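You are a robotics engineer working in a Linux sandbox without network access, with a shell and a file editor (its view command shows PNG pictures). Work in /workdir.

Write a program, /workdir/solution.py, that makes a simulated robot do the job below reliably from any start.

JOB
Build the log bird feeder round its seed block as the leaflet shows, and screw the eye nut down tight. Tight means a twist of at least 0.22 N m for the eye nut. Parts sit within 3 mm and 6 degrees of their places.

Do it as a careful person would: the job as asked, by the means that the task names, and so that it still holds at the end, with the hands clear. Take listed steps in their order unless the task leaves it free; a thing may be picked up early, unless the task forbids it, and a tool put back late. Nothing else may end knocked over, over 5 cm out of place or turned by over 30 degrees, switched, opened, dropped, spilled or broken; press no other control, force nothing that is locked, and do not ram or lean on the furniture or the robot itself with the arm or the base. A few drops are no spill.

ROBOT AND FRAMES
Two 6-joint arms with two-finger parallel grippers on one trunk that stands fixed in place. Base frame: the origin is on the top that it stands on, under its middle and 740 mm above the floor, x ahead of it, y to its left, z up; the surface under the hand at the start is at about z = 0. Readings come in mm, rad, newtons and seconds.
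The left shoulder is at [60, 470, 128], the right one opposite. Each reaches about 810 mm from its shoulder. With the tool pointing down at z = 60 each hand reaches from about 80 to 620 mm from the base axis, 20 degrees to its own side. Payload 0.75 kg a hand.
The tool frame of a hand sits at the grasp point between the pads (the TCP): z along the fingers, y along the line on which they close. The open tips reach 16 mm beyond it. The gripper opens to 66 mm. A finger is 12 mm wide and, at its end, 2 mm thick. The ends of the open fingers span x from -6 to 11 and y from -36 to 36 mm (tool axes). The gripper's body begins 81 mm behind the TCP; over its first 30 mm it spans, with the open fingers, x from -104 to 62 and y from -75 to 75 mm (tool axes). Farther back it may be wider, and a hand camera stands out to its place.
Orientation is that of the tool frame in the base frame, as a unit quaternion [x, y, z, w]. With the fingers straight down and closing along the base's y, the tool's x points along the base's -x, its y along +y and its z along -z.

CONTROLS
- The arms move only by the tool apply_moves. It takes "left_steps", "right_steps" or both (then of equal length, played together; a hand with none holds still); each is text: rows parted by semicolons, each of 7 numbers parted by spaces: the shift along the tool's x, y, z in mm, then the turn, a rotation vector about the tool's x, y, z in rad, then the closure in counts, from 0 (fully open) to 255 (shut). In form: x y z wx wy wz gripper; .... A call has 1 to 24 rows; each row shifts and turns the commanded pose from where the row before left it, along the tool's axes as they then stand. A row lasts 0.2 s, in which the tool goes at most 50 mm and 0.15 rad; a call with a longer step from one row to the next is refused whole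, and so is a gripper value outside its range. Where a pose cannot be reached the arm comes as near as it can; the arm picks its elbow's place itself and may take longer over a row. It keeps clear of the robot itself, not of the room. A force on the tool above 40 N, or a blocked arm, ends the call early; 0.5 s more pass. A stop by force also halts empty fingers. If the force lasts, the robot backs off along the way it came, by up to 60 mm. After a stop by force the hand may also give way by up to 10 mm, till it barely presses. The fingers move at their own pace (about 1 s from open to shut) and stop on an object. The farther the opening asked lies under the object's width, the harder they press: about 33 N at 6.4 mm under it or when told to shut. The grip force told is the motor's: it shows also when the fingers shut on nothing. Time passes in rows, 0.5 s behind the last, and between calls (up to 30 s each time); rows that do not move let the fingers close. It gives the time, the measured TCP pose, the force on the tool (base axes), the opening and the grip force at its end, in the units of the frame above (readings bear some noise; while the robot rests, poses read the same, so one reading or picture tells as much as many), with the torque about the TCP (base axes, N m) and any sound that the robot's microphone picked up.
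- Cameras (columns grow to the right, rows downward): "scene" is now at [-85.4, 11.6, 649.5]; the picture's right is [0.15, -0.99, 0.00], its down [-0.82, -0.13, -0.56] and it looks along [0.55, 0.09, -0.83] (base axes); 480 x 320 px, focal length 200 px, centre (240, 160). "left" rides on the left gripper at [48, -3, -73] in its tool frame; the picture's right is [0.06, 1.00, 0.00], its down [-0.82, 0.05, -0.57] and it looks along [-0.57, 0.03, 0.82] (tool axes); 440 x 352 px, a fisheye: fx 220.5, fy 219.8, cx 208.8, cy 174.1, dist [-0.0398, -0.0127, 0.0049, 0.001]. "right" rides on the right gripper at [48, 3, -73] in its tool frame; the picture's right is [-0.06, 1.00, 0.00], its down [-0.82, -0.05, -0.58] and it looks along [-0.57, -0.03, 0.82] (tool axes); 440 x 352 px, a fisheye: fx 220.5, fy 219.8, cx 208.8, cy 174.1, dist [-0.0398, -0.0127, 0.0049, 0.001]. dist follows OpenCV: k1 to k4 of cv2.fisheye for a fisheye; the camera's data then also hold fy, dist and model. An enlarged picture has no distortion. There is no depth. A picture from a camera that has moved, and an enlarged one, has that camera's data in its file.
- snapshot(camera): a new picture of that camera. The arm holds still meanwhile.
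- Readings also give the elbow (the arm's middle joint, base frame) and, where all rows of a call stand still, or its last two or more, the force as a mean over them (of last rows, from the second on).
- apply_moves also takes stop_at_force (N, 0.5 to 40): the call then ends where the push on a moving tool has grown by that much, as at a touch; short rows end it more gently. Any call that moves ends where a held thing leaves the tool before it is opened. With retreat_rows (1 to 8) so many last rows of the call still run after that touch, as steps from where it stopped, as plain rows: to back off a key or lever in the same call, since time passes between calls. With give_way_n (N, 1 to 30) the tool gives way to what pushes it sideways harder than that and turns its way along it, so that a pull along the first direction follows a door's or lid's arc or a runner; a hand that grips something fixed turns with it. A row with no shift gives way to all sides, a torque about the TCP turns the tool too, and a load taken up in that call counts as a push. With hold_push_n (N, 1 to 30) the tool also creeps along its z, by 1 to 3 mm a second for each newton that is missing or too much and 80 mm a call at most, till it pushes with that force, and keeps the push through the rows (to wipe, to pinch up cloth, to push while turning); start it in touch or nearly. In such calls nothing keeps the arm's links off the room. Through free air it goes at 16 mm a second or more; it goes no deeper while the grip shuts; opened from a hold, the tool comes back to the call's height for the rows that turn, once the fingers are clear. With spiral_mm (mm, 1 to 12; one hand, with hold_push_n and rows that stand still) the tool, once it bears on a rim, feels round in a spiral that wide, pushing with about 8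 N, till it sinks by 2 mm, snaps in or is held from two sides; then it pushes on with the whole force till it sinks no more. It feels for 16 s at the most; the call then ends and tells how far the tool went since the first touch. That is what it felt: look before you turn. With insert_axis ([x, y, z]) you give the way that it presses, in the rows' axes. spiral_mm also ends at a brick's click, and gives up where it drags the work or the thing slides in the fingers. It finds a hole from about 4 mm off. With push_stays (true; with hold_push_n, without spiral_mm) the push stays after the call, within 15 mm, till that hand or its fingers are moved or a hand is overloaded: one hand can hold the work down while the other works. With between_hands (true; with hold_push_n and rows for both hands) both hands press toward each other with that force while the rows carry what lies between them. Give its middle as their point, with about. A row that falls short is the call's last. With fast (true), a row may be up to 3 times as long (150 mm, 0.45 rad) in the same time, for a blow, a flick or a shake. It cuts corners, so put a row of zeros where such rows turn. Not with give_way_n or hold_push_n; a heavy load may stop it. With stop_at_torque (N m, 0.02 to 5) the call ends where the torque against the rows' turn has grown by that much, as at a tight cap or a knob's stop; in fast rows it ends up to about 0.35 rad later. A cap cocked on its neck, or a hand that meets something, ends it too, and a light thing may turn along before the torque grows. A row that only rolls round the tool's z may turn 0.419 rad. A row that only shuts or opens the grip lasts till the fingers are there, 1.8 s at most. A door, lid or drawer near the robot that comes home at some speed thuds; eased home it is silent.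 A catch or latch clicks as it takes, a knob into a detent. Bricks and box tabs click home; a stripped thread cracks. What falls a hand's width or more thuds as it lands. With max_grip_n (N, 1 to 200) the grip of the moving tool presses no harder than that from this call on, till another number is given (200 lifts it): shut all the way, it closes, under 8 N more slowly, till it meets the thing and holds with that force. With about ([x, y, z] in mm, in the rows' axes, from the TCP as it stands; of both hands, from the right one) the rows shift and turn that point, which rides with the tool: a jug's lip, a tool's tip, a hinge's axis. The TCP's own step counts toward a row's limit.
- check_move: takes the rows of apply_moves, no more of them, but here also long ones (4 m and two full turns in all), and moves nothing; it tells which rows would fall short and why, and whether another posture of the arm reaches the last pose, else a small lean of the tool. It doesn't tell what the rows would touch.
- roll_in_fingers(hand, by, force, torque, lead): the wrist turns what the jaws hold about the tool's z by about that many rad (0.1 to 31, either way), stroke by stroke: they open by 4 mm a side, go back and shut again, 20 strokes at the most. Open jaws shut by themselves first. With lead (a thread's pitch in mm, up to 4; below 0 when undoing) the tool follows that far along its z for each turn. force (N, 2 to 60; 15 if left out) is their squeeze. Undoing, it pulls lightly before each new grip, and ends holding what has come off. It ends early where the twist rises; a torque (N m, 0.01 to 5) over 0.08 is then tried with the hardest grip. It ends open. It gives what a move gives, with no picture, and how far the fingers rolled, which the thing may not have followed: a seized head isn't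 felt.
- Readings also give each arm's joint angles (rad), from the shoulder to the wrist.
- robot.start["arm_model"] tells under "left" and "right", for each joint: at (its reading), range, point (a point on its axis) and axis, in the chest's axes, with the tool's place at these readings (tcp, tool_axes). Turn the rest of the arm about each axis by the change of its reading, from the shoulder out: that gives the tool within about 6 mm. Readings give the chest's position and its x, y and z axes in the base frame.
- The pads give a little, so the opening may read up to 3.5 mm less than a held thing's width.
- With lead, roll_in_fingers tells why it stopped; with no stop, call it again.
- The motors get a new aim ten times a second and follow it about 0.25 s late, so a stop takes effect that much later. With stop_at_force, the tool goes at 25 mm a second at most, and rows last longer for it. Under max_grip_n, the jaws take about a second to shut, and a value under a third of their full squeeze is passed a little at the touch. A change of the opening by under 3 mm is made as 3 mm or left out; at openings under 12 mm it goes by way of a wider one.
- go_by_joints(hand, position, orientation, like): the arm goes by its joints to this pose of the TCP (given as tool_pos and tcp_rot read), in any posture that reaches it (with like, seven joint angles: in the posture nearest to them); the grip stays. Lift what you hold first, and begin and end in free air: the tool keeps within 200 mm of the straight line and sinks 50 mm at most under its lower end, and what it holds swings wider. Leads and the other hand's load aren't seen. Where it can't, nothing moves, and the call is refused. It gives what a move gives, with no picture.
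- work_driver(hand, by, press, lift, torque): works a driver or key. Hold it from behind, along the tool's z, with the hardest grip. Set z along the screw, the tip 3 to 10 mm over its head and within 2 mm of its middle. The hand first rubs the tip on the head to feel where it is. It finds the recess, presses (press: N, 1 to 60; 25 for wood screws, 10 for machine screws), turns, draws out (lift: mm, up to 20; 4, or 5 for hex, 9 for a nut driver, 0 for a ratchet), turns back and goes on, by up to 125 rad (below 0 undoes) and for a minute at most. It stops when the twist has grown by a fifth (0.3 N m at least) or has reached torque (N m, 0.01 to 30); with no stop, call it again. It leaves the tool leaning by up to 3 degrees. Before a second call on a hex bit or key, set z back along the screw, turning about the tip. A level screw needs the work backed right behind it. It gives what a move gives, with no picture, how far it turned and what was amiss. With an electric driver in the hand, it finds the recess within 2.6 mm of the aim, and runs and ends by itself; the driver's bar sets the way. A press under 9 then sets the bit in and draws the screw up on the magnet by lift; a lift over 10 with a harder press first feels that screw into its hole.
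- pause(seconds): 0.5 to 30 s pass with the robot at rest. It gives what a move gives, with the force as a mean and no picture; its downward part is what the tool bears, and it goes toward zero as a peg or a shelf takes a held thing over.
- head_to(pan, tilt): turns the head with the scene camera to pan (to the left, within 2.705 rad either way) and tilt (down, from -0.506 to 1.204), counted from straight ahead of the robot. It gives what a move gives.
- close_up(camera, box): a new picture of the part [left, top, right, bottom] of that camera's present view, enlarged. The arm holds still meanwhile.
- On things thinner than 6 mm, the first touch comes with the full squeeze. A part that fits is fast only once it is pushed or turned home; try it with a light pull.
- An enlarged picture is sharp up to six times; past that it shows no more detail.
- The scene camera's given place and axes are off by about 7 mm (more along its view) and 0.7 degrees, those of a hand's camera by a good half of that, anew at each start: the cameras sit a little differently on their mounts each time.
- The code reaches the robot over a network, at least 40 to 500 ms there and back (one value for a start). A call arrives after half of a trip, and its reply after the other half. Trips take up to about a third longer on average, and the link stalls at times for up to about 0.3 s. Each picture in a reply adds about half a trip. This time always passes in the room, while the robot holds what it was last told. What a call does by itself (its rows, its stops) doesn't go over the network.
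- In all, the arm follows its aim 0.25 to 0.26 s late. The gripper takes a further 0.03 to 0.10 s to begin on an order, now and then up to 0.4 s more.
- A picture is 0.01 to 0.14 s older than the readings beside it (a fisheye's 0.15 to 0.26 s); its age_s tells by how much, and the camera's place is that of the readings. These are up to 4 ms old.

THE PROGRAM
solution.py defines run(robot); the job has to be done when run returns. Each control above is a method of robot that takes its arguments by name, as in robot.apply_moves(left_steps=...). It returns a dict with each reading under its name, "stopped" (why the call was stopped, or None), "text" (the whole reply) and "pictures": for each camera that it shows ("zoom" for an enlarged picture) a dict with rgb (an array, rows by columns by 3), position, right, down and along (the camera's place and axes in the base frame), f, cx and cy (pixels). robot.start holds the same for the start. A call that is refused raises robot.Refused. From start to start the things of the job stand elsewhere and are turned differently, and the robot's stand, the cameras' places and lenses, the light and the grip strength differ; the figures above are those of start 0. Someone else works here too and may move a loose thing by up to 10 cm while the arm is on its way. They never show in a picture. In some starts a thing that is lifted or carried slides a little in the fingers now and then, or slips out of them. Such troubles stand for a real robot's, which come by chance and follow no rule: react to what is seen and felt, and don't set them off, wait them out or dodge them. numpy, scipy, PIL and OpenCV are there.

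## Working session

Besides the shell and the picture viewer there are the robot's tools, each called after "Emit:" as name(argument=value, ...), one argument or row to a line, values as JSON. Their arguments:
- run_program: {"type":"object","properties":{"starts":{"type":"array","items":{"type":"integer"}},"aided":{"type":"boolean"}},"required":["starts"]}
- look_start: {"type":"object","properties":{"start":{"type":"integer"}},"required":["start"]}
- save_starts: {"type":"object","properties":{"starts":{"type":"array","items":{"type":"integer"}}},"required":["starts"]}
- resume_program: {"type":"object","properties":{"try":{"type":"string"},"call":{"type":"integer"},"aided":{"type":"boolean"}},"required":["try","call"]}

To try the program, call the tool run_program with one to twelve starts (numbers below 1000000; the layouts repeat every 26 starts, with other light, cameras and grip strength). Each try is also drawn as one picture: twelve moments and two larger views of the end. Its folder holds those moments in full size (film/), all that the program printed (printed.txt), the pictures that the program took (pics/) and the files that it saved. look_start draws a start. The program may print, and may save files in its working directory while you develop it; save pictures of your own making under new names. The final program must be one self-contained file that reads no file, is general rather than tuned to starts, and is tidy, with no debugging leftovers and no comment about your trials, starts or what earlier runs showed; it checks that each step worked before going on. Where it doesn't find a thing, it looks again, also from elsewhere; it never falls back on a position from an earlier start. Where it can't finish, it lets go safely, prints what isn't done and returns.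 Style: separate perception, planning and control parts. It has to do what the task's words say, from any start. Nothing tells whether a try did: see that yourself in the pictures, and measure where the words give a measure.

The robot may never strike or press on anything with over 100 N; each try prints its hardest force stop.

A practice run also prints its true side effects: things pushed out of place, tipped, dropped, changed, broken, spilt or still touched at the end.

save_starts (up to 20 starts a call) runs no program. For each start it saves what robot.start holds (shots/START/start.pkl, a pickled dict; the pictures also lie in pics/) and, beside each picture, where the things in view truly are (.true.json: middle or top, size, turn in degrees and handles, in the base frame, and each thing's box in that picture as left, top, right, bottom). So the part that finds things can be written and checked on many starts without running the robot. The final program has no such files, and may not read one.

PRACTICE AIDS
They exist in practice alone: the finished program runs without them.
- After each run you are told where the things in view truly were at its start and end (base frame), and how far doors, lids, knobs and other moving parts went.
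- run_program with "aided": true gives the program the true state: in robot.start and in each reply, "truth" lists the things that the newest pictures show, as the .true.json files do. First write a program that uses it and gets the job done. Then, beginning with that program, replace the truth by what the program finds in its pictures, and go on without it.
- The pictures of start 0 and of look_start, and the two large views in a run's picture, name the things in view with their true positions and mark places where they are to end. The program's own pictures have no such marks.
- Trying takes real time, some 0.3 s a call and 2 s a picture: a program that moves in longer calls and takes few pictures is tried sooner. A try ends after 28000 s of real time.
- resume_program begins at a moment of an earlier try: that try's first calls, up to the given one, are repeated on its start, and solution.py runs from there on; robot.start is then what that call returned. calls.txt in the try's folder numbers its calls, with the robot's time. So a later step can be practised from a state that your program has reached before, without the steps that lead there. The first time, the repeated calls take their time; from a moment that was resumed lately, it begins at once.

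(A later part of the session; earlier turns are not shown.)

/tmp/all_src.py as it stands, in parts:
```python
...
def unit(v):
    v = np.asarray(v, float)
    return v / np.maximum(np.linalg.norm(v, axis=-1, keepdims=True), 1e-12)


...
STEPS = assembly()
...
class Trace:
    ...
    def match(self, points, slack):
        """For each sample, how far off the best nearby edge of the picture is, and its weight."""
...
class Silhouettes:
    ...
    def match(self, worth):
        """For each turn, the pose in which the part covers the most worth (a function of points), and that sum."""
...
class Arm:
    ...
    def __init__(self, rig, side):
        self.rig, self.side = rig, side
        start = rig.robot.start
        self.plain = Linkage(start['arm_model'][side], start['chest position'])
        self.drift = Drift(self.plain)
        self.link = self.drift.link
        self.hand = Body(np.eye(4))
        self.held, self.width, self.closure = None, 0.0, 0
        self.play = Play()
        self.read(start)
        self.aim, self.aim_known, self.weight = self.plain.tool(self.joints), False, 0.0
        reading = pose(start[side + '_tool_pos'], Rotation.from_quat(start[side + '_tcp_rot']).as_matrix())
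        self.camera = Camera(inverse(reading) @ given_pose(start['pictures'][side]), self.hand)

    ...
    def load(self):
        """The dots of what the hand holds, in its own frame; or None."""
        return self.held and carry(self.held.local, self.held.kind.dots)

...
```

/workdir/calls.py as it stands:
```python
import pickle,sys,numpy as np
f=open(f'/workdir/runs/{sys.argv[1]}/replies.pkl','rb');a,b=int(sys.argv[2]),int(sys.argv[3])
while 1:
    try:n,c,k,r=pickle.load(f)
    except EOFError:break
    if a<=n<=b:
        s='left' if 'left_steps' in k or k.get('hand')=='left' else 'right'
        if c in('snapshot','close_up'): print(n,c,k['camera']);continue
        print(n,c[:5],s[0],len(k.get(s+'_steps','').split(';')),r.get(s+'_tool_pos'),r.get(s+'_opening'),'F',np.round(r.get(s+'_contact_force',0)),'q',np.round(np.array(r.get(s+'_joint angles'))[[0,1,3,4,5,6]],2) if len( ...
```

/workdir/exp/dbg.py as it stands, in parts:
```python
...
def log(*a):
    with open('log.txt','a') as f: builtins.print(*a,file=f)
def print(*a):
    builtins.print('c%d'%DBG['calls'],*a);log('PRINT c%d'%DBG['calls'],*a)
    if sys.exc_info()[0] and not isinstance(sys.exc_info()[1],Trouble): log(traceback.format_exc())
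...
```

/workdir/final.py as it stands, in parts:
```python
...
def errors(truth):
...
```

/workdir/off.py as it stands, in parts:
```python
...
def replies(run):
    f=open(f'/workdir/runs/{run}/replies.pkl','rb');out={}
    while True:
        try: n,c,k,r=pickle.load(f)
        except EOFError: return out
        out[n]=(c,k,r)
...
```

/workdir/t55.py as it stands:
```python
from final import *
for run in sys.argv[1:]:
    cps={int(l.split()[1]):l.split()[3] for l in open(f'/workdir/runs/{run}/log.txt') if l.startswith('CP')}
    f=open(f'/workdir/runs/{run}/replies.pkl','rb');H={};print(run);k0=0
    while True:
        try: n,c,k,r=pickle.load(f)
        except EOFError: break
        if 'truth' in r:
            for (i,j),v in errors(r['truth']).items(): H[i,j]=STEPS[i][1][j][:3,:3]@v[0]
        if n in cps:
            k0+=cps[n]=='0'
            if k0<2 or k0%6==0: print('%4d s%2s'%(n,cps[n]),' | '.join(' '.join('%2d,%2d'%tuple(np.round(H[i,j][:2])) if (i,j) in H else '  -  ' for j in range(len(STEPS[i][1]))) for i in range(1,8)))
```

```bash
cd /workdir; python3 final.py 042_start{80,85,86,87,89,91,95,101} 044_start{86,87,91,101,104,107,108,110} 045_start{116,118,119,120,122}; python3 t55.py 042_start85 044_start101 045_start119; cat shots/0/pics/*scene.true.json | head -c 1800
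```

```text
42 80 1.7 1.2 0.4 1.3 1.6 1.3 0.3 0.9 0.7 0.8 0.6 0.7 0.7 1.5 0.8
42 85 1.9 1.2 1.0 2.0 1.9 2.3(-2,-1,0) 2.6(-2,-1,0) 3.1(1,-3,0) 3.3(0,-3,0) 2.9(-3,-0,-0) 3.8(-4,-1,0) 3.8(1,-3,-1) 4.2(-0,-4,-1) 1.3 0.5
42 86 2.3(1,2,1) 1.2 0.8 1.6 1.0 2.4(-2,1,0) 1.3 3.0(-2,-2,0) 2.7(-2,-2,0) 3.0(-2,2,0) 2.2 2.5(-2,-1,-1) 2.1 2.5(-1,2,-1) 1.1
42 87 1.1 1.3 0.2 1.0 1.3 1.8 0.2 1.0 1.3 0.8 0.2 0.6 1.9 1.7 0.5
42 89 0.9 1.3 0.5 1.1 0.6 2.0 0.5 1.2 1.0 1.1 1.1 1.1 1.4 1.8 0.6
42 91 0.8 0.6 0.7 1.1 1.0 1.7 1.5 2.0 2.0 0.7 1.5 1.2 0.6 1.2 1.1 6.4(-0,0,6)
42 95 1.5 0.6 1.4 2.0 2.1 2.8(-2,-2,0) 2.6(-2,-1,0) 2.0 2.1 2.8(-3,-1,-1) 1.7 2.1 2.7(2,-2,-1) 1.7 1.1
42 101 1.5 1.6 1.3 1.3 1.6 2.4(-2,-1,0) 2.0 2.2 2.0 1.2 0.8 1.4 1.4 2.2(-2,-0,-1) 1.5
44 86 2.1 0.7 0.8 1.6 1.4 2.1 2.0 2.6(3,-1,0) 2.6(3,-0,0) 2.0 2.4(-0,-2,0) 1.8 1.7 1.9 0.6
44 87 2.2 1.1 0.8 1.0 0.5 0.9 1.4 0.7 1.7 0.6 1.5 1.7 2.0 1.4 0.6
44 91 1.5 0.4 1.4 0.4 0.6 1.6 0.4 1.4 0.6 2.0 2.1 1.7 1.7 1.4 1.1
44 101 2.3(-1,2,0) 1.0 1.0 1.4 2.2(-2,-1,0) 2.8(-2,2,0) 2.0 2.2(-1,-2,0) 3.6(-3,-2,0) 2.8(-2,2,0) 2.8(-2,2,0) 2.7(-2,-1,1) 3.6(-3,-2,-1) 2.2(-0,2,1)
44 104 0.5 0.6 0.9 1.5 1.3 2.0 1.4 1.6 1.3 1.1 1.4 1.1 0.9 1.3 0.8
44 107 1.5 0.8 0.6 1.3 1.3 1.8 1.5 1.4 1.4 1.4 1.2 0.9 1.1 1.6 1.0
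44 108 1.7 1.1 1.2 1.0 0.8 1.1 1.3 1.1 0.8 0.6 0.9 1.5 0.4 1.3 0.9
44 110 1.9 0.7 1.0 1.4 1.5 1.9 1.5 1.4 1.4 0.7 1.2 1.4 1.3 1.3 0.7
45 116 1.3 0.8 1.0 1.4 0.9 0.7 0.2 0.2 1.2 0.9 1.0 1.2 0.9 1.1 0.6
45 118 0.7 0.8 0.7 1.5 1.1 1.9 1.2 1.5 1.5 1.5 1.6 1.7 1.2 1.7 0.3
45 119 1.9 1.2 1.1 1.4 0.9 1.4 0.4 0.3 0.9 1.1 1.1 0.6 2.4(2,-0,-1) 1.6 0.5
45 120 2.0 0.6 0.5 1.1 1.3 1.8 0.9 1.9 1.4 1.0 1.5 0.7 0.9 1.4 0.8
45 122 1.9 0.8 0.5 1.4 1.3 2.2 1.5 1.4 1.4 1.3 0.6 0.6 0.8 1.3 0.5
042_start85
 121 s15   -     -   |   -     -   |   -     -   |   -     -   |   -     -   |   -     -   |   -  
 149 s14   -    0, 0 |   -     -   |   -     -   |   -     -   |   -     -   |   -     -   |   -  
 190 s13  0, 1  0, 0 |   -     -   |   -     -   |   -     -   |   -     -   |   -     -   |   -  
 214 s12  1, 0  0, 0 |   -    1, 0 |   -     -   |   -     -   |   -     -   |   -     -   |   -  
 238 s11  1,-1  1, 0 |  1,-1  2, 0 |   -     -   |  1, 5   -   |   -     -   |   -     -   |   -  
 261 s10  0,-1  0,-1 |  1,-1  1,-1 |   -    1,-1 |  1, 5   -   |   -    1, 4 |   -     -   |   -  
 288 s 9  0,-1  0,-1 |  1,-2  1,-2 |  1,-3  1,-1 |  1, 5   -   |  2, 1  1, 4 |   -     -   |   -  
 309 s 8  0,-1  0,-1 |  1,-2  1,-2 |  1,-2  1,-1 |  1,-2   -   |  2, 1  1, 4 |   -     -   |   -  
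 329 s 7  0,-1  0,-1 |  1,-1  1,-1 |  1,-1  1, 0 |  1,-1  2, 0 |  2, 1  1, 4 |   -     -   |   -  
 352 s 6  0,-1  0,-1 |  1,-2  1,-2 |  2,-2  2,-1 |  2,-2  3,-2 |  2, 1  2,-1 |   -     -   |   -  
 373 s 5  0,-1  0,-1 |  1,-2  1,-2 |  2,-2  2,-2 |  2,-3  2,-2 |  1,-2  2,-2 |   -     -   |   -  
 400 s 4  0,-1  0,-1 |  1,-2  1,-2 |  1,-2  1,-2 |  1,-3  0,-2 |  1,-2  0,-3 |   -   -1,-2 |   -  
 432 s 3  0,-1  0,-1 |  0,-2  1,-2 |  0,-2  0,-2 |  0,-3  0,-3 | -1,-2 -1,-4 |  0,-2 -2,-2 |   -  
 704 s 2  1,-1  1, 0 |  1,-1  2,-1 |  1,-2  1,-2 |  1,-3  1,-3 |  1,-2  1,-3 |  2,-2  1,-3 |  1, 2
 719 s 2  1,-1  1, 0 |  1,-1  2,-1 |  1,-2  1,-2 |  1,-3  1,-3 |  1,-2  1,-3 |  2,-2  1,-3 |  1, 2
 808 s 1  0,-1  0, 0 |  0,-2  1,-2 |  1,-3  1,-2 |  0,-3  0,-3 |  1,-3  1,-3 |  1,-3  1,-4 |  1, 2
 835 s 1  0,-1  0, 0 |  0,-2  1,-2 |  1,-3  1,-2 |  0,-3  0,-3 |  1,-3  1,-3 |  1,-3  1,-4 |  1, 2
 870 s 1  0,-1  0, 0 |  0,-2  1,-2 |  1,-3  1,-2 |  0,-3  0,-3 |  1,-3  1,-3 |  1,-3  1,-4 |  1, 2
 918 s 1  0,-1  0, 0 |  0,-2  1,-2 |  1,-3  1,-2 |  0,-3  0,-3 |  1,-3  1,-3 |  1,-3  1,-4 |  1, 2
 952 s 1  0,-1  0, 0 |  0,-2  1,-2 |  1,-3  1,-2 |  0,-3  0,-3 |  1,-3  1,-3 |  1,-3  1,-4 |  1, 2
 985 s 1  0,-1  0, 0 |  0,-2  1,-2 |  1,-3  1,-2 |  0,-3  0,-3 |  1,-3  1,-3 |  1,-3  1,-4 |  1, 2
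1046 s 1  0,-1  0, 0 |  0,-2  1,-2 |  1,-3  1,-2 |  0,-3  0,-3 |  1,-3  1,-3 |  1,-3  1,-4 |  1, 2
1147 s 0  1, 0  1,-1 |  2,-1  1,-1 |  1,-2  1,-2 |  2,-3  0,-3 |  1,-2  1,-4 |  3,-2  1,-3 |  2, 2
1251 s 0  0, 0  0,-1 |  1,-1  0,-1 |  0,-2  1,-2 |  1,-3  1,-3 |  0,-2  0,-4 |  2,-2  1,-3 |  1, 2
1379 s 0  1,-1  1,-1 |  1,-2  2,-2 |  1,-3  1,-2 |  1,-3  1,-3 |  1,-3  1,-4 |  2,-3  1,-4 |  2, 1
1493 s 0  1,-1  1,-1 |  0,-2  1,-1 |  0,-3  1,-2 |  1,-4  1,-3 |  0,-3  0,-4 |  1,-4  0,-5 |  0,-1
1617 s 0  1, 0  1,-1 |  2,-2  1,-2 |  1,-1  1,-2 |  1,-3  0,-3 |  1,-3  1,-4 |  2,-4  0,-4 |  1,-1
044_start101
  71 s15   -     -   |   -     -   |   -     -   |   -     -   |   -     -   |   -     -   |   -  
 110 s14   -    0, 0 |   -     -   |   -    0, 2 |   -     -   |   -     -   |   -     -   |   -  
 145 s13  0, 0  0, 0 |   -     -   |   -    0, 2 |   -     -   |   -     -   |   -     -   |   -  
 167 s12  1, 0 -1, 1 |  0, 0   -   |   -    0, 2 |   -     -   |   -     -   |   -     -   |   -  
 198 s11  1,-1  1, 0 |  1,-1  1,-1 |   -    0, 2 |   -     -   |   -     -   |   -     -   |   -  
 219 s10  1,-1  1,-1 |  2,-1  2,-2 |   -    1,-1 |   -     -   |   -     -   |   -     -   |   -  
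 268 s 9  0,-1  0,-1 | -1,-1  0,-1 | -1,-2 -1, 0 |   -     -   |  4, 0   -   |   -     -   |   -  
 306 s 8  0,-1  0,-1 |  0,-1 -1,-1 |  0, 0  0, 0 |  0, 1   -   |  4, 0   -   |   -     -   |   -  
 327 s 7  0,-1  0,-1 |  0, 0 -2, 0 | -1, 0 -1, 1 |  0, 1 -2, 1 |  4, 0   -   |   -     -   |   -  
 352 s 6  0,-1  0,-1 |  1,-1 -1,-1 |  0, 0  0, 0 |  1, 0 -1, 0 |  4, 0  0,-1 |   -     -   |   -  
 400 s 5  0,-1 -1,-1 |  0,-1 -2,-1 | -1,-2 -2,-1 | -1,-2 -2,-2 | -1,-3 -2,-1 |   -     -   |   -  
 454 s 4 -1,-1 -1,-1 |  0,-1 -2,-1 | -2,-3 -2,-1 |  0,-2 -2,-3 | -1,-3 -1,-1 | -2, 0   -   |   -  
 490 s 3 -1,-1 -1,-1 | -1,-2 -2,-1 | -2,-2 -2,-1 | -1,-3 -2,-2 | -2,-2 -2,-3 | -2, 0 -3,-2 |   -  
 681 s 2 -1, 0 -1, 0 | -1,-1 -2,-1 | -2,-2 -2, 0 | -1,-2 -3,-2 | -2,-2 -2,-2 | -2,-1 -3,-2 | -2, 0
 713 s 2 -1, 0 -1, 0 | -1,-1 -2,-1 | -2,-2 -2, 0 | -1,-2 -3,-2 | -2,-2 -2,-2 | -2,-1 -3,-2 | -2, 0
 852 s 2 -1, 0 -1, 0 | -1,-1 -2,-1 | -2,-2 -2, 0 | -1,-2 -3,-2 | -2,-2 -2,-2 | -2,-1 -3,-2 | -2, 0
 970 s 2 -1, 0 -1, 0 | -1,-1 -2,-1 | -2,-2 -2, 0 | -1,-2 -3,-2 | -2,-2 -2,-2 | -2,-1 -3,-2 | -2, 0
 992 s 2 -1, 0 -1, 0 | -1,-1 -2,-1 | -2,-2 -2, 0 | -1,-2 -3,-2 | -2,-2 -2,-2 | -2,-1 -3,-2 | -2, 0
1122 s 2 -1, 0 -1, 0 | -1,-1 -2,-1 | -2,-2 -2, 0 | -1,-2 -3,-2 | -2,-2 -2,-2 | -2,-1 -3,-2 | -2, 0
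1264 s 2 -1, 0 -1, 0 | -1,-1 -2,-1 | -2,-2 -2, 0 | -1,-2 -3,-2 | -2,-2 -2,-2 | -2,-1 -3,-2 | -2, 0
1273 s 2 -1, 0 -1, 0 | -1,-1 -2,-1 | -2,-2 -2, 0 | -1,-2 -3,-2 | -2,-2 -2,-2 | -2,-1 -3,-2 | -2, 0
1393 s 2 -1, 0 -1, 0 | -1,-1 -2,-1 | -2,-2 -2, 0 | -1,-2 -3,-2 | -2,-2 -2,-2 | -2,-1 -3,-2 | -2, 0
1500 s 2 -1, 0 -1, 0 | -1,-1 -2,-1 | -2,-2 -2, 0 | -1,-2 -3,-2 | -2,-2 -2,-2 | -2,-1 -3,-2 | -2, 0
1632 s 2 -1, 0 -1, 0 | -1,-1 -2,-1 | -2,-2 -2, 0 | -1,-2 -3,-2 | -2,-2 -2,-2 | -2,-1 -3,-2 | -2, 0
1741 s 2 -1, 0 -1, 0 | -1,-1 -2,-1 | -2,-2 -2, 0 | -1,-2 -3,-2 | -2,-2 -2,-2 | -2,-1 -3,-2 | -2, 0
045_start119
  72 s15   -     -   |   -     -   |   -     -   |   -     -   |   -     -   |   -     -   |   -  
 106 s14  1,-1   -   |   -     -   |   -     -   |   -     -   |   -     -   |   -     -   |   -  
 129 s13  1,-1  0, 1 |   -     -   |   -   -3, 0 |   -     -   |   -     -   |   -     -   |   -  
 158 s12  0,-1 -1, 0 | -2,-1   -   |   -   -3, 0 |   -     -   |   -     -   |   -     -   |   -  
 183 s11  1,-1  0, 0 | -1,-1  1,-1 |   -   -3, 0 |   -     -   |   -     -   |   -     -   |   -  
 208 s10  1,-1  0, 0 | -1,-1  1, 0 |  0,-1 -3, 0 |   -     -   |  1, 1   -   |   -     -   |   -  
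 236 s 9  1,-1  0, 0 |  1,-1  2,-2 |  1,-1  1,-2 |   -     -   |  1, 1  1,-1 |   -     -   |   -  
 260 s 8  1,-1  0, 0 |  0,-1  2, 0 |  1,-1  1, 0 |  0, 0   -   |  1, 1  1,-1 |   -     -   |   -  
 293 s 7  1,-1  1,-1 |  0, 0  2, 0 |  1,-1  1, 1 |  1, 1  1, 1 |  1, 1  1,-1 |   -     -   |   -  
 312 s 6  0,-1  0, 0 | -1,-1  1, 0 |  0,-1  0, 1 | -1, 0  0, 0 |  1, 1 -1, 2 |   -     -   |   -  
 338 s 5  0,-1  0, 0 | -1,-1  1, 0 |  0,-1  0, 1 | -1, 0  0, 0 |  0, 0 -1, 2 |   -     -   |   -  
 370 s 4  1,-1  0, 0 |  0,-1  2, 0 |  1,-1  0, 1 | -1, 0  0, 0 |  0, 0  0, 1 |  0, 0   -   |   -  
 397 s 3  1,-1  0, 0 |  0,-1  2, 0 |  1,-1  0, 1 | -1, 0  0, 0 |  0,-1 -1, 1 |  0,-1  0, 0 |   -  
 461 s 2  1,-1  0, 0 |  0,-1  2, 0 |  1,-1  0, 1 | -1, 0  0, 0 |  0,-1 -1, 1 |  0,-1  0, 0 |  0, 0
 532 s 1  1,-1  0, 0 |  0,-1  2, 0 |  1,-1  0, 1 | -1,-1  0, 0 |  0,-1 -1, 1 |  0,-1  0, 0 |  0, 0
 623 s 1  1,-1  0, 0 |  0,-1  2, 0 |  1,-1  0, 1 | -1,-1  0, 0 |  0,-1 -1, 0 |  0,-1  0, 0 |  0,-1
 653 s 1  1,-1  0, 0 |  0,-1  2, 0 |  1,-1  0, 1 | -1,-1  0, 0 |  0,-1 -1, 0 |  0,-1  0, 0 |  0,-1
 721 s 0  1,-1  0, 0 |  0,-1  2, 0 |  1,-1  0, 1 | -1,-1  0, 0 |  0,-1 -1, 0 |  0,-1  0, 0 |  0,-1
 826 s 0  0,-1  1, 0 |  0, 0  1,-1 |  0,-1  0, 0 | -1, 0  0,-1 | -1, 0  0, 0 |  0, 0 -1, 1 |  0,-1
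 965 s 0  0,-1  0,-1 |  0,-1  1,-1 |  0,-2  0, 0 | -1,-1  0,-1 | -1,-1 -1, 0 |  0,-1  0, 0 |  0,-1
1103 s 0 -1,-1 -1, 0 | -2,-1 -1,-1 | -1,-1  0, 1 | -1, 0  0,-1 |  1,-1  1, 0 | -1, 0  2,-1 |  1, 0
1220 s 0 -1,-1 -1, 0 | -2,-1 -1,-1 | -1,-1  0, 1 | -1, 0  0,-1 |  1,-1  1, 0 |  0, 1  3, 0 |  1, 1
{"time_s": 0.0, "things": [{"name": "feeder floor", "centre": [445.0, 30.0, 103.0], "size": [170.0, 170.0, 206.0], "yaw": 94.0, "tilt": 0, "foot_top_z": [0.0, 206.0], "box": [233, 121, 276, 160]}, {"name": "notched log", "centre": [598.0, -336.0, 26.0], "size": [135.0, 22.0, 22.0], "yaw": 90.0, "tilt": 0, "foot_top_z": [15.0, 37.0], "box": [326, 118, 359, 126]}, {"name": "notched log", "centre": [598.0, -184.0, 26.0], "size": [135.0, 22.0, 22.0], "yaw": 90.0, "tilt": 0, "foot_top_z": [15.0, 37.0], "box": [292, 114, 324, 122]}, {"name": "notched log", "centre": [554.0, -336.0, 26.0], "size": [135.0, 22.0, 22.0], "yaw": 90.0, "tilt": 0, "foot_top_z": [15.0, 37.0], "box": [327, 125, 362, 133]}, {"name": "notched log", "centre": [554.0, -184.0, 26.0], "size": [135.0, 22.0, 22.0], "yaw": 90.0, "tilt": 0, "foot_top_z": [15.0, 37.0], "box": [292, 121, 325, 129]}, {"name": "notched log", "centre": [510.0, -336.0, 26.0], "size": [135.0, 22.0, 22.0], "yaw": 90.0, "tilt": 0, "foot_top_z": [15.0, 37.0], "box": [328, 132, 364, 141]}, {"name": "notched log", "centre": [510.0, -184.0, 26.0], "size": [135.0, 22.0, 22.0], "yaw": 90.0, "tilt": 0, "foot_top_z": [15.0, 37.0], "box": [292, 128, 326, 137]}, {"name": "notched log", "centre": [466.0, -336.0, 26.0], "size": [135.0, 22.0, 22.0], "yaw": 90.0, "tilt": 0, "foot_top_z": [15.0, 37.0], "box": [329, 140, 366, 150]}, {"name": "notched log", "centre": [466.0, -184.0, 26.0], "size": [135.0, 22.0, 22.0], "yaw": 90.0, "tilt": 0, "foot_top_z": [15.0,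 37.0], "box": [291, 136, 327, 145]}, {"name": "notched log", "centre": [422.0, -336.0, 26.0], "size": [135.0, 22.0, 22.0], "yaw": 90.0, "tilt": 0, "foot_top_z": [15.0, 37.0], "box": [330, 149, 368, 159]}, {"name": "notched log", "centre": [422.0, -184.0, 26.0], "size": [135.0, 22.0, 22.0], "yaw"
```

```bash
cd /workdir; cat > t56.py <<'E'
"""shear of the top (layers 5+6) over the phases of a run"""
from final import *
def top(H):
    P=[(STEPS[i][1][j][:2,3],H[i,j][:2]) for i in (5,6) for j in (0,1) if (i,j) in H]
    if len(P)<4: return None
    m=np.mean([e for _,e in P],axis=0);tw=np.mean([(p[0]*e[1]-p[1]*e[0])/45 for p,e in P])
    return np.array([*m,tw])
for run in sys.argv[1:]:
    cps={int(l.split()[1]):int(l.split()[3]) for l in open(f'/workdir/runs/{run}/log.txt') if l.startswith('CP')}
    f=open(f'/workdir/runs/{run}/replies.pkl','rb');H={};S=[];stage=None
    while True:
        try: n,c,k,r=pickle.load(f)
        except EOFError: break
        if 'truth' in r:
            for (i,j),v in errors(r['truth']).items(): H[i,j]=STEPS[i][1][j][:3,:3]@v[0]
        if n in cps:
            S.append((cps[n],top(H)))
    S.append((-1,top(H)))
    fm=lambda v:'      -       ' if v is None else '%4.1f %4.1f t%4.1f'%tuple(v)
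    first=lambda s:next((v for st,v in S if st==s),None)
    Z0=[v for st,v in S if st==0 and v is not None]
    print(run[1:3],'%3s'%run[9:],*[fm(v)+' |' for v in (first(3),first(2),first(1),first(0),np.mean(Z0[len(Z0)//2-2:len(Z0)//2+2],axis=0) if len(Z0)>8 else None,np.mean(Z0[-6:-3],axis=0) if len(Z0)>8 else None,S[-1][1])])
E
echo "        gables laid    | roof laid      | collar laid    | nut started    | mid            | near end       | end"; python3 t56.py 042_start{80,85,86,87,89,91,95,101} 044_start{104,107,108,110} 045_start{116,118,119,120,122}; cat t54.py | head -40
```

```text
        gables laid    | roof laid      | collar laid    | nut started    | mid            | near end       | end
42  80 -0.2 -0.3 t-0.2 | -0.2 -0.3 t-0.2 | -0.2 -0.3 t-0.2 | -0.5 -0.5 t 0.1 |  0.0 -0.2 t-0.1 | -0.4 -0.5 t-0.0 |  0.5 -0.2 t-0.9 |
42  85 -1.0 -2.5 t 1.0 |  1.2 -2.5 t 0.7 |  0.9 -3.3 t 0.2 |  1.5 -2.8 t 1.0 |  1.1 -3.2 t 0.6 |  0.7 -3.6 t 0.5 |  0.2 -3.3 t 0.3 |
42  86 -2.0 -1.0 t-0.5 | -2.0 -1.2 t-0.7 | -1.7 -1.2 t-0.5 |       -        |       -        |       -        | -2.0 -1.3 t-0.5 |
42  87  0.5 -0.3 t-0.5 |  0.5 -0.3 t-0.5 |  0.5 -0.3 t-0.5 |       -        |       -        |       -        |  0.5 -0.3 t-0.5 |
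42  89 -0.3  0.2 t 0.4 | -1.0 -0.3 t 0.6 | -1.0 -0.1 t 0.4 | -0.7 -0.3 t-0.1 | -0.5 -0.4 t 0.5 | -0.7 -0.1 t 0.2 | -2.0 -0.3 t-0.6 |
42  91  0.5 -0.5 t-0.1 |  0.5 -0.5 t-0.1 |  0.5 -0.5 t-0.1 |       -        |       -        |       -        |  0.7 -0.5 t 0.4 |
42  95  0.2 -2.3 t-0.8 |  0.2 -2.3 t-0.8 |  0.2 -2.3 t-0.8 | -0.1 -1.5 t-0.8 |  0.2 -1.9 t-0.7 |  1.1 -1.8 t-0.7 |  1.1 -1.8 t-0.7 |
42 101 -0.7 -0.8 t 0.3 | -0.7 -0.8 t 0.3 | -0.7 -0.8 t 0.3 | -0.7 -0.8 t 0.3 | -0.0 -1.2 t-0.2 |  0.0 -1.0 t 0.3 |  0.0 -1.0 t 0.3 |
44 104 -0.3 -1.2 t 0.1 | -0.4 -1.5 t 0.1 | -0.4 -1.5 t 0.1 | -0.4 -1.5 t 0.1 | -0.6 -0.9 t 0.1 | -0.5 -1.0 t 0.2 | -1.7  0.2 t 0.2 |
44 107 -0.7 -0.8 t 0.3 | -0.7 -1.3 t 0.3 | -0.7 -1.3 t 0.3 | -0.7 -1.3 t 0.3 | -0.9 -0.6 t 0.2 | -0.7 -1.2 t 0.2 | -1.3 -0.1 t-0.1 |
44 108  0.4  0.4 t 0.4 |  0.4  0.4 t 0.4 |  0.2  0.3 t 0.5 |  0.4  0.4 t 0.4 |  0.2  0.5 t 0.2 |  0.6 -0.0 t 0.4 |  1.1  1.1 t 0.2 |
44 110  0.2 -2.0 t 0.9 | -0.3 -1.3 t 0.5 | -0.3 -1.3 t 0.5 | -0.3 -1.3 t 0.5 | -0.4 -0.7 t 1.1 |  0.3 -1.0 t 1.0 | -0.2 -0.3 t 0.8 |
45 116 -0.8  0.5 t 0.5 | -0.8  0.5 t 0.5 |  0.0  0.5 t 0.8 |  0.0  0.5 t 0.8 | -0.1  0.4 t 0.6 | -0.4  0.2 t 0.6 | -1.4  0.5 t-0.2 |
45 118 -1.9 -0.6 t-0.1 | -0.9 -0.6 t-0.3 | -1.5  0.0 t-0.1 | -1.5  0.0 t-0.1 | -1.5 -0.0 t-0.0 | -1.7  0.0 t-0.2 | -1.0 -0.2 t-0.1 |
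45 119 -0.3 -0.2 t-0.1 | -0.3 -0.2 t-0.1 | -0.3 -0.2 t-0.1 | -0.3 -0.4 t 0.1 | -0.1 -0.5 t-0.2 |  1.1 -0.2 t-0.8 |  1.3  0.5 t-1.1 |
45 120 -0.4 -1.5 t 0.4 |  0.0 -0.5 t 0.4 | -0.5 -0.5 t 0.4 | -0.5 -0.5 t 0.4 | -0.1 -0.7 t 0.1 | -0.4 -1.1 t 0.3 | -0.4 -1.4 t-0.3 |
45 122 -0.3 -1.2 t-0.3 | -0.8 -0.2 t-0.3 | -0.8 -0.2 t-0.3 | -0.8 -0.5 t-0.3 | -0.6 -0.5 t 0.1 | -0.6 -0.8 t 0.3 | -0.2 -0.1 t-0.7 |
"""per laid log/gable: vision error at last align, feel, judge, true seat error"""
import re,glob,sys,numpy as np
num=lambda s:np.array(re.findall(r'-?\d+\.?\d*',s),float)
rows=[]
for f in sorted(glob.glob('/workdir/runs/04[245]_*/log.txt')):
    run=f.split('/')[3];terr=None;feel=[];L=None
    if run in('045_start114','045_start124'): continue
    for l in open(f):
        if l.startswith('take'): feel=[]
        m=re.match(r'  L(\d+) .*held.*Terr \[(.*?)\]',l)
        if m: L,terr=int(m[1]),num(m[2])
        if 'misfit lay' in l: feel.append(num(l.split('lay')[1]).reshape(2,3))
        m=re.match(r'    judged (log|gable) (\w+) (\S+) \[(.*?)\] SEAT Terr \[(.*?)\].*tilt \S+/(\S+)',l)
        if m and feel:
            rows.append((run,L,m[1],terr,[x[:,2].round(1).tolist() for x in feel],m[2],num(m[4]),num(m[5]),m[6]));feel=[]
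print(len(rows))
if __name__=='__main__':
  for r in rows:
    if np.linalg.norm(r[3][:2])>2.5 or len(r[4])>1 or r[5]!='True' or np.abs(r[7]).max()>2.4: print(*r)
  F=np.array([np.mean(r[4][-1]) for r in rows if abs(r[7][2])<1.5 and r[2]=='log']);print('feel ok',np.percentile(F,[1,10,50,90,99]))
  J=np.array([r[6] for r in rows if abs(r[7][2])<1.5]);print('judge sd',J.std(axis=0).round(2),J.mean(axis=0).round(2))
```

```bash
cd /workdir; cat exp/dbg.py; cat off.py; grep -n -m12 -A9 "^take log" runs/042_start85/log.txt | cut -c1-200 | sed -n 60,100p
```

```text
import pickle,time,traceback,io,zlib,base64,sys,builtins
np.set_printoptions(precision=1,suppress=True,linewidth=250)
DBG=dict(rec='',n=0,calls=0,t=0,t0=time.time(),truth={},job=None,floor=None)
def log(*a):
    with open('log.txt','a') as f: builtins.print(*a,file=f)
def print(*a):
    builtins.print('c%d'%DBG['calls'],*a);log('PRINT c%d'%DBG['calls'],*a)
    if sys.exc_info()[0] and not isinstance(sys.exc_info()[1],Trouble): log(traceback.format_exc())
def P6(p): return np.r_[p[:3,3],Rotation.from_matrix(p[:3,:3]).as_euler('ZYX',degrees=True)]
def D6(a,b): return offset(a,b)*[1,1,1,57.3,57.3,57.3]
def overlay(view,bodies,blockers=(),S=2):
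    im=cv2.resize(view.rgb[:,:,::-1].clip(0,255).astype(np.uint8),None,fx=S,fy=S,interpolation=cv2.INTER_CUBIC)
    tr=Trace(view,list(bodies),[*bodies,*[b for b in blockers if b not in bodies]])
    if len(tr.local):
        tr.scan(3);e,m=tr.match(tr.points(),1.2)
        for p,a,s,mm in zip(tr.pixels,tr.across,tr.span,m):
            t=a[::-1]*(1,-1)*s*0.25
            cv2.line(im,tuple((((p-t+.5)*S-.5)*16).astype(int)),tuple((((p+t+.5)*S-.5)*16).astype(int)),(255,255,0) if mm>0.4 else (255,0,255),1,cv2.LINE_AA,4)
    return im
TNAME={'floor':'feeder floor','log':'notched log','gable':'gable','seed block':'seed block','roof':'feeder roof','collar':'copper collar','eye nut':'eye nut'}
def true_of(part):
    """my error against the truth, both relative to the floor"""
    w=DBG['job'].world;f=DBG['floor']
    if f is None or part.kind.name not in TNAME: return ''
    yaw=heading(w.floor.pose[:3,0]);ty=yaw+wrapped(f['yaw']-yaw,90)
    into=w.floor.pose@inverse(shift(*f['centre'][:2])@turn(Z,ty))
    T=[(np.linalg.norm(carry(into,t['centre'])-part.middle),k,t) for k,t in enumerate(DBG['truth']) if t['name']==TNAME[part.kind.name]]
    if not T: return 'T none'
    t=min(T)[2];my=heading(part.pose[:3,0])+(90 if part.kind is ROOF else 0)
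    return 'Terr %s yaw %.0f tilt %.0f/%s'%(part.middle-carry(into,t['centre']),wrapped(my-yaw-t['yaw']+ty,180),tilt_of(part.pose[:3,2]),t.get('tilt'))
def wrap(cls,name,before=None,after=None):
    old=getattr(cls,name)
    def new(self,*a,**k):
        if before: before(self,*a,**k)
        r=old(self,*a,**k)
        if after: after(r,self,*a,**k)
        return r
    setattr(cls,name,new)
_look=Eyes.look
def look(self,arm,target=None,**k):
    DBG['n']+=1;n=DBG['n'];_run=Fit.run;last=[]
    open('look_%03d.bin'%n,'wb').write(freeze(DBG['job'],(arm,target,k)))
    def run(f,s):
        _run(f,s)
        if not last:
            seen=list(dict.fromkeys(p for _,B,_ in f.sights for p in B));f.txt='share %.2f/%d'%f.support(*seen)
            f.txt+=''.join(' %.2f/%d'%f.support(p) for p in (target,arm.held) if p in seen)
            f.views=[(v,B,bl) for v,B,bl in f.sights if B]
        last.append(f);return f
    Fit.run=run;before=arm.drift.hand(arm.joints);held=arm.held and arm.held.local;fl=self.world.floor.pose;tp=target and target.pose;DBG['rec']=''
    try: return _look(self,arm,target,**k)
    finally:
        Fit.run=_run;f=last[0] if last else None
        for i,(v,B,bl) in enumerate(f.views if f else ()):
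            cv2.imwrite(f'L{n:03d}_{i}.jpg',overlay(v,B+(arm.tips if v.parent is arm.camera else []),bl,1.5),[cv2.IMWRITE_JPEG_QUALITY,85])
        log(f"  L{n} c{DBG['calls']} {arm.side[0]}",f and f.txt,'hand',D6(arm.hand.pose,before),*(['held',D6(arm.held.local,held)] if held is not None else []),
            *(['tgt',D6(target.pose,tp)] if target else []),'fl',D6(self.world.floor.pose,fl)[[0,1,5]],true_of(target or arm.held) if target or arm.held else '',DBG['rec'])
Eyes.look=look
_slide=best_slide
def best_slide(view,bodies,*a):
    r=_slide(view,bodies,*a);DBG['rec']=DBG.get('rec','')+' slide %.2f'%r[1]+(str(D6(r[0],bodies[0].pose)) if r[1]>0.05 else '');return r
_bestfit=best_fit
def best_fit(s,part,starts,*b):
    p=part.pose;r=_bestfit(s,part,starts,*b);DBG['rec']+=' BEST %s %.2f'%(D6(part.pose,p),r[0]);return r
_call=Rig.call
def call(self,c,**k):
    r=_call(self,c,**k);DBG['calls']+=1;DBG['t']=r.get('t',DBG['t']);DBG['last']=r
    if r.get('pictures') and 'truth' in r and (c=='snapshot' or not DBG['truth']): DBG['truth']=r['truth']
    for t in r.get('truth',()) if c in('snapshot','close_up') else ():
        if t['name']=='feeder floor': DBG['floor']=t
    with open('replies.pkl','ab') as f: pickle.dump((DBG['calls'],c,k,{a:b for a,b in r.items() if a!='pictures' and (a!='truth' or c in('snapshot','close_up'))}),f)
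    if r['stopped'] or any(w in r['text'].lower() for w in ('sound','short','thud','click','crack')): log('  !!',DBG['calls'],c,r['stopped'],'|',' / '.join(l for l in r['text'].split('\n') if not l.startswith(('left','right','t:','chest','head p','stopped','truth')))[:300])
    return r
Rig.call=call
wrap(Arm,'squeeze',after=lambda r,s,f:log('  grip',s.side,s.opening,DBG['last'][s.side+'_finger_force']))
def show(w):
    log(' | '.join(p.kind.name[-4:]+'?'*(not p.sure)+str(P6(p.pose).round(0).astype(int).tolist()).replace(', ',',') for p in w.parts if p.parent is None))
_pano=Eyes._panorama
def pano(self): DBG['pano']=_pano(self);return DBG['pano']
Eyes._panorama=pano
def surveyed(r,s):
    show(s.world);v=DBG['pano'];cv2.imwrite('S%04d.jpg'%DBG['calls'],overlay(v,[p for p in s.world.parts],s.blockers(v),1),[cv2.IMWRITE_JPEG_QUALITY,85])
def presurvey(s): log('survey c',DBG['calls']);open('survey_%04d.bin'%DBG['calls'],'wb').write(freeze(DBG['job'],None))
wrap(Eyes,'first_survey',after=surveyed);wrap(Eyes,'survey',presurvey,surveyed)
def preexplore(s,arm,kind,place): log('explore',kind.name,place,arm.side,P6(arm.hand.pose));open('explore_%04d.bin'%DBG['calls'],'wb').write(freeze(DBG['job'],(arm,kind,place)))
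wrap(Eyes,'explore',preexplore,lambda r,s,arm,kind,place:log('  ->',[(P6(p.pose),p.sure) for p in s.world.loose(kind) if np.linalg.norm(p.middle-place)<100 or kind.count==1]))
wrap(Eyes,'judge',after=lambda r,s,arm,p:log('    judged',p.kind.name,p.sure,'%.2f'%r[0],D6(r[1],p.local),true_seat(p)))
def true_seat(p): return 'SEAT '+true_of(p)
wrap(Hands,'take',lambda s,g:log('take',g.part.kind.name,'cost %.1f'%g.cost,g.arm.side,P6(g.part.pose),P6(g.part.pose@g.tool),'w',g.width))
wrap(Hands,'hand_over',lambda s,a,p,g:log('hand-over',P6(p),'cost %.1f'%g.cost,'w',g.width))
wrap(Hands,'put_down',lambda s,a,p:log('put down',P6(p)))
wrap(Hands,'perch',lambda s,c:log('perch',P6(c.pose)))
wrap(Hands,'watch',after=lambda r,s,*a:log('watch',r and P6(r.camera.pose)))
wrap(Hands,'sight_rod',after=lambda r,s,*a:log('  sighted',[(p.kind.name,P6(p.local)) for p in s.world.feeder() if p.kind in (ROOF,COLLAR)]))
_dip=Arm.dip
def dip(s,d):
    p=s.hand.position;_dip(s,d);log('    dip %.1f moved'%d,s.hand.position-p)
Arm.dip=dip
wrap(Job,'make_room',lambda s,p:log('make room',p.kind.name))
wrap(Hands,'misfit',after=lambda r,s,*a:log('    misfit',sys._getframe(2).f_code.co_name,np.round(r,1).tolist()))
wrap(Job,'check',lambda s,p:log('check',p.kind.name))
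TW=[]
wrap(TwistGauge,'twist',after=lambda r,*a:TW.append(round(float(r),2)))
def stroked(r,s,nut): log('stroke',TW,'z %.1f'%nut.local[2,3],'floor',P6(s.world.floor.pose)[[0,1,3]],[(t['centre'],t['yaw']) for t in DBG['truth'] if t['name'] in('eye nut','feeder floor')]);TW.clear()
wrap(Hands,'stroke',after=stroked)
def _names():
    d={}
    for k,v in list(globals().items()):
        if isinstance(v,(type,Kind,Shape)) and getattr(v,'__module__',__name__)==__name__: d[k]=v
        if isinstance(v,Kind): d[k+'.shape']=v.shape
    for s in (-1,1): d[f'TIPS{s}']=TIPS[s];d[f'ROOTS{s}']=ROOTS[s]
    return d
def freeze(J,extra):
    ids={id(v):k for k,v in _names().items()};ids[id(J.rig.robot)]='robot'
    for b in [*J.world.parts,*J.rig.bodies(),J.world.room]:
        if b and b.stamp is not None: ids[id(b.stamp)]='none'
    for a in ('rgb','smooth','colour'):
        if getattr(J.eyes.wide,a,None) is not None: ids[id(getattr(J.eyes.wide,a))]='none'
    class P(pickle.Pickler):
        def persistent_id(s,o): return ids.get(id(o))
    f=io.BytesIO();P(f).dump((J,extra,{k:DBG[k] for k in ('n','calls','t','floor')}));return zlib.compress(f.getvalue(),1)
def restore(robot,blob=None):
    names=_names();names['robot']=robot;names['none']=None
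    class U(pickle.Unpickler):
        def persistent_load(s,k): return names[k]
    J,extra,d=U(io.BytesIO(zlib.decompress(blob or base64.b64decode(CHECKPOINT)))).load();DBG.update(d);DBG['job']=J
    if not hasattr(J.world,'room'): J.world.room=surroundings(J.world.table)
    return J,extra
def checkpoint(J):
    if J.world.floor: open('cp_%d.bin'%DBG['calls'],'wb').write(freeze(J,None))
    log('CP',DBG['calls'],'stage',J.stage(),'try',J.tries[J.stage()],'t',round(DBG['t']),'real',round(time.time()-DBG['t0']))
    if DBG.get('stop') and DBG['stop'](J): raise SystemExit
wrap(Job,'advance',checkpoint)
def run(robot):
    if 'CHECKPOINT' in globals(): job=restore(robot)[0];job.tries[job.stage()]-=1
    else: job=Job(robot)
    DBG['job']=job
    try: job.work()
    except SystemExit: pass
    except Exception: log(traceback.format_exc());builtins.print(traceback.format_exc()[-600:])
    try: job.finish()
    except Exception: log(traceback.format_exc());builtins.print(traceback.format_exc()[-600:])
    print('t',round(DBG['t']),'real',round(time.time()-DBG['t0']))
"""offline loader with the debug layer: from off import *"""
import glob,os,json,sys
_src=''.join(open(f).read() for f in sorted(glob.glob('/workdir/'+os.environ.get('SRC','src')+'/*.py')))+'\n'+open('/workdir/exp/dbg.py').read()
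open('/tmp/all_src.py','w').write(_src)
os.makedirs('/tmp/off',exist_ok=True);os.chdir('/tmp/off')
exec(compile(_src,'/tmp/all_src.py','exec'))
import builtins
print=builtins.print
def log(*a):
    if not QUIET: builtins.print(*a)
QUIET=os.environ.get("QUIET")
class NoRobot:
    class Refused(Exception): pass
def thaw(run,name,robot=None):
    return restore(robot or NoRobot(),open(f'/workdir/runs/{run}/{name}.bin','rb').read())
def grid(ims,cols,out='/workdir/m.png'):
    h=max(i.shape[0] for i in ims);w=max(i.shape[1] for i in ims)
    M=np.zeros((h*((len(ims)+cols-1)//cols),w*cols,3),np.uint8)
    for k,i in enumerate(ims): M[k//cols*h:k//cols*h+i.shape[0],k%cols*w:k%cols*w+i.shape[1]]=i
    cv2.imwrite(out,M)
def load_pic(path):
    d=json.load(open(path.replace('.png','.json')))
    d={k:(np.array(v) if isinstance(v,list) else v) for k,v in d.items()}
    d['rgb']=cv2.imread(path)[:,:,::-1].copy()
    return d
def replies(run):
    f=open(f'/workdir/runs/{run}/replies.pkl','rb');out={}
    while True:
        try: n,c,k,r=pickle.load(f)
        except EOFError: return out
        out[n]=(c,k,r)
class Replay(NoRobot):
    """serves the recorded replies after call n"""
    def __init__(s,run,n=0):
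        s.run,s.n,s.R=run,n,replies(run)
        pics=sorted((int(os.path.basename(p).split('_')[0]),p) for p in glob.glob(f'/workdir/runs/{run}/pics/*.png'))
        calls=[n for n,(c,k,r) in s.R.items() if c in('snapshot','close_up')]
        s.P=dict(zip(calls,[p for n,p in pics if n]))
    def __getattr__(s,name):
        if name.startswith('_'): raise AttributeError(name)
        def f(**k):
            s.n+=1;c,kk,r=s.R[s.n];assert c==name,(s.n,c,name)
            r=dict(r);r['pictures']={p.split('_')[-1][:-4]:load_pic(p) for p in [s.P.get(s.n)] if p}
            return r
        return f
def replay(run,name):
    rb=Replay(run);J,extra=thaw(run,name,rb);rb.n=DBG['calls'];return J,extra
111-    misfit align [[1.3, -1.8, 8.6], [1.3, -1.9, 8.2]]
112-  L52 c282 r share 0.67/2550 0.64/497 hand [-0.   0.1 -0.5 -0.  -0.   0. ] held [ 0.1  0.  -0.  -0.2  0.1  0.1] fl [ 0.2 -0.1  0. ] Terr [-1.1 -0.   0.5] yaw 1 tilt 0/1  slide 0.02
113-    misfit align [[-0.1, 0.1, 7.6], [-0.1, -0.1, 7.4]]
114-    misfit lay [[1.7, 0.7, -0.9], [1.7, 0.8, 1.0]]
115-  L53 c288 r share 0.67/3024 0.68/380 hand [ 0.1  0.1  0.3 -0.1 -0.1  0. ] tgt [ 0.4  0.5  0.5  0.1 -0.1 -0.2] fl [ 0.  -0.1 -0.4] Terr [-3.  -0.4  0.5] yaw 1 tilt 0/0  slide 0.00
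--
118:take log cost 2.3 right [ 534.  -238.1   26.1  -89.7    0.3    0.2] [ 534.1 -268.8   33.6   90.4  -32.3  179.8] w 22.0
119-  L54 c292 r share 0.85/2126 0.96/453 hand [ 0.2 -0.9 -0.4  0.1 -0.1 -0.1] tgt [-0.4 -0.1 -0.1 -0.2  0.3 -0.3] fl [-0.  -0.6  0.1] Terr [ 1.3  1.9 -1.7] yaw 1 tilt 0/0  slide 0.00
120-  grip right 20.7 19.7
121-  L55 c298 r share 0.65/2364 0.77/599 hand [ 1.   0.8 -0.1 -0.2  0.1  0. ] held [-0.3  0.3 -0.3 -0.2  0.7  0.3] fl [-2.   1.2 -0.2] Terr [ 2.3  0.5 -0.4] yaw 1 tilt 0/1  slide 0.03
122-  L56 c300 r share 0.62/2322 0.76/607 hand [-0.3  0.3  0.1 -0.   0.   0. ] held [ 0.1  0.  -0.2 -0.1 -0.2 -0.1] fl [0.3 0.1 0.1] Terr [ 1.2  0.1 -0.7] yaw 1 tilt 1/1  slide 0.00
123-    misfit align [[1.0, -1.8, 6.9], [1.3, -1.8, 7.7]]
124-  L57 c303 r share 0.62/2283 0.72/606 hand [-0.2  0.2 -0.3 -0.1  0.1 -0. ] held [-0.  -0.   0.1  0.1 -0.1  0. ] fl [ 0.2  0.4 -0.1] Terr [ 1.2  0.3 -0.5] yaw 1 tilt 1/1  slide 0.05
125-    misfit align [[0.1, 0.3, 7.2], [0.1, 0.3, 7.7]]
126-    misfit lay [[3.9, 1.4, -0.2], [2.6, 1.5, -1.2]]
127-  L58 c309 r share 0.66/2777 0.82/446 hand [-0.2 -0.1  0.5  0.2 -0.1 -0. ] tgt [ 2.9  0.8 -0.3  0.4  0.8 -0.9] fl [ 0.4 -0.2  0.4] Terr [ 0.5 -0.3 -0.2] yaw 1 tilt 0/0  slide 0.00
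--
130:take log cost 2.1 right [ 402.1 -391.    26.1   90.4   -0.2   -1.9] [ 403.3 -363.    35.9  -87.4  -14.6  171.6] w 22.0
131-  L59 c313 r share 0.77/2303 0.95/462 hand [-0.  -0.2 -0.1 -0.1 -0.  -0.2] tgt [-0.4  0.5  0.  -1.2  2.2 -0.3] fl [ 0.5 -1.  -0. ] Terr [ 2.7 -0.1 -1.4] yaw 1 tilt 1/0  slide 0.00
132-  grip right 20.7 19.1
133-  L60 c321 r share 0.61/2945 0.80/547 hand [ 1.7 -0.7 -1.2 -0.2  0.7  0. ] held [ 0.3 -0.1 -0.  -0.1  0.1  0.4] fl [-1.  -0.9 -0.1] Terr [ 2.5 -1.  -0.6] yaw 1 tilt 1/1  slide 0.00
134-  L61 c323 r share 0.65/2755 0.78/555 hand [-0.  -0.1 -0.1 -0.   0.2 -0. ] held [ 0.   0.  -0.  -0.  -0.1  0. ] fl [ 0.5  0.  -0.2] Terr [ 2.7 -0.9 -0.2] yaw 1 tilt 0/1  slide 0.02
135-    misfit align [[0.4, -0.8, 8.8], [0.7, -0.8, 8.7]]
136-    misfit lay [[1.5, 1.1, -1.5], [1.4, 1.1, -2.0]]
137-  L62 c329 r share 0.63/3166 0.80/465 hand [ 0.5  0.4  0.5  0.  -0.  -0.1] tgt [ 1.8  1.2 -0.4  1.   1.   0.5] fl [ 0.1 -0.3 -0. ] Terr [ 1.7 -0.5 -0.3] yaw 0 tilt 1/0  slide 0.00
138-    judged log True 0.80 [-1.6  1.7 -0.3 -1.1  0.9  0.5] SEAT Terr [-0. -2.  0.] yaw -0 tilt 0/0
139-CP 329 stage 7 try 1 t 534 real 1011
140:take log cost 1.3 right [ 446.2 -390.8   26.2   90.3   -0.1   -1.1] [ 445.9 -362.5   32.1  -90.2  -24.9 -178.8] w 22.0
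141-  L63 c333 r share 0.78/1970 0.96/490 hand [-0.6  0.4 -0.  -0.1 -0.1 -0.1] tgt [-0.4  0.2 -0.3 -0.9  0.6 -0.3] fl [ 0.   0.8 -0. ] Terr [ 5.9  0.7 -1.4] yaw 1 tilt 1/0  slide 0.00
142-  grip right 20.7 19.2
143-  L64 c341 r share 0.67/3200 0.85/617 hand [-1.3 -0.4 -0.5 -0.2 -0.5  0. ] held [-0.3  1.2 -0.9 -0.2  0.4  0.3] fl [0.6 0.7 0.4] Terr [-0.4 -0.9  0.3] yaw 0 tilt 2/1  slide 0.00
144-  L65 c343 r share 0.65/3033 0.83/618 hand [ 0.   0.4  0.4  0.1 -0.1  0.1] held [ 0.   0.  -0.  -0.  -0.2  0. ] fl [-0.4 -0.1 -0.3] Terr [-0.4 -0.7 -0.3] yaw 1 tilt 0/1  slide 0.02
145-    misfit align [[0.6, -1.5, 7.6], [0.6, -1.9, 7.9]]
146-  L66 c346 r share 0.69/3025 0.85/617 hand [-0.2 -0.4 -0.2 -0.1  0.  -0. ] held [-0.1 -0.   0.1  0.  -0.1  0. ] fl [ 0.3  0.2 -0. ] Terr [-0.6 -1.2 -0.5] yaw 1 tilt 0/1  slide 0.03
147-    misfit align [[0.3, -0.0, 7.6], [0.3, -0.3, 7.5]]
148-    misfit lay [[1.2, 1.2, -0.6], [1.2, 0.6, -1.3]]
149-  L67 c352 r share 0.67/3397 0.91/480 hand [ 0.1  0.1  0.1  0.  -0.1 -0. ] tgt [ 1.1  1.  -0.1  0.4 -0.3  0.4] fl [0.8 0.5 0.7] Terr [-1.2 -1.5 -0.1] yaw -0 tilt 1/0  slide 0.00
--
152:take log cost 1.9 right [ 489.7 -238.3   26.1  -89.8   -0.2    1.5] [ 489.6 -258.9   33.7   91.1  -31.8  178.3] w 22.0
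153-  L68 c357 r share 0.84/1757 0.97/503 hand [ 0.2 -0.2 -0.3  0.1 -0.2 -0.1] tgt [-0.2 -0.  -0.2  0.1  1.6 -0.1] fl [ 0.2 -1.1 -0. ] Terr [-0.6  0.4 -1.5] yaw 0 tilt 0/0  slide 0.00
154-  grip right 20.7 18.8
```

```bash
cd /workdir; cat > t57.py <<'E'
"""lateral motion of the hand in lay: from the last look to glide / press / unpress / open / (radial, tangential, z)"""
import os;os.environ['QUIET']='1'
from off import *
import re
rows=[]
for d in sorted(glob.glob('/workdir/runs/04[25]_*')):
    run=os.path.basename(d)
    if run in('045_start114','045_start124'): continue
    R=replies(run);last=None
    for l in open(d+'/log.txt'):
        m=re.match(r'  L(\d+) c(\d+) (\w)',l)
        if m: last=int(m[2]),{'l':'left','r':'right'}[m[3]]
        if 'misfit lay' in l and last:
            n,side=last;P=[np.array(R[n+k][2][side+'_tool_pos']) for k in range(5)]
            rad=unit((P[0]-(60,470 if side=='left' else -470,0))*(1,1,0));A=np.array([rad,np.cross(Z,rad)*(1 if side=='left' else -1),Z])
            rows.append([A@(p-P[0]) for p in P[1:]]);last=None
rows=np.array(rows);print(len(rows));np.set_printoptions(precision=2)
for k,n in enumerate(('glide','press','unpress','open')): print(n,rows[:,k].mean(axis=0),rows[:,k].std(axis=0))
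E
python3 t57.py
```

```text
Traceback (most recent call last):
  File "/workdir/t57.py", line 14, in <module>
    n,side=last;P=[np.array(R[n+k][2][side+'_tool_pos']) for k in range(5)]
                            ~~~~~~~~~^^^^^^^^^^^^^^^^^^
KeyError: 'left_tool_pos'
```

```bash
cd /workdir; sed -i "s/n,side=last;P=\[np.array(R\[n+k\]\[2\]\[side+'_tool_pos'\]) for k in range(5)\]/n,side=last;n0=max(i for i in range(n-5,n+1) if side+'_tool_pos' in R[i][2]);P=[np.array(R[i][2].get(side+'_tool_pos',[np.nan]*3)) for i in (n0,n+1,n+2,n+3,n+4)]/; s/rows\[:,k\].mean(axis=0),rows\[:,k\].std(axis=0)/np.nanmean(rows[:,k],axis=0),np.nanstd(rows[:,k],axis=0)/" t57.py; python3 t57.py; python3 calls.py 042_start85 303 310
```

```text
201
glide [ 0.3   0.08 -6.62] [0.8  0.83 1.94]
press [ 2.04  0.1  -7.94] [1.01 0.85 1.97]
unpress [ 0.88  0.06 -7.58] [1.35 0.85 2.2 ]
open [ 0.13  0.07 -7.46] [1.24 1.05 3.8 ]
303 snapshot right
304 apply r 5 [469.3, -70.6, 89.3] 20.7 F [3. 2. 5.] q   
305 apply r 2 [471.2, -69.1, 88.2] 20.7 F [ 2. -0. 12.] q   
306 apply r 2 [470.8, -69.4, 88.2] 20.7 F [-2. -1.  1.] q   
307 apply r 2 [469.3, -71.0, 87.1] 28.8 F [-5. -3.  1.] q   
308 apply r 7 [470.0, -93.7, 121.5] 28.8 F [16. 12. -1.] q   
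309 snapshot right
310 apply r 2 [469.1, -94.2, 121.4] 33.8 F [11.  8. -2.] q   
```

```bash
cd /workdir; cat lg.sh; ./lg.sh 045_start119 '^CP|PRINT|^stroke|!!' | cut -c1-220 | tail -48; ls runs/045_start119 | grep -v -E '^(L|look_|cp_|S0|survey|explore)'
```

```text
#!/bin/bash
# lg.sh RUN [from-regex] : compact log
sed -n "/${2:-.}/,\$p" runs/$1/log.txt | sed -E 's/ +/ /g; s/\[ /[/g; s/ \]/]/g; s/-0\. /0 /g; s/-0\.\]/0]/g; s/\. / /g; s/\.\]/]/g; s/ slide 0\.0[0-5]//g; s/share //'
calls.txt
film
film.png
log.txt
pics
printed.txt
replies.pkl
solution.py
```

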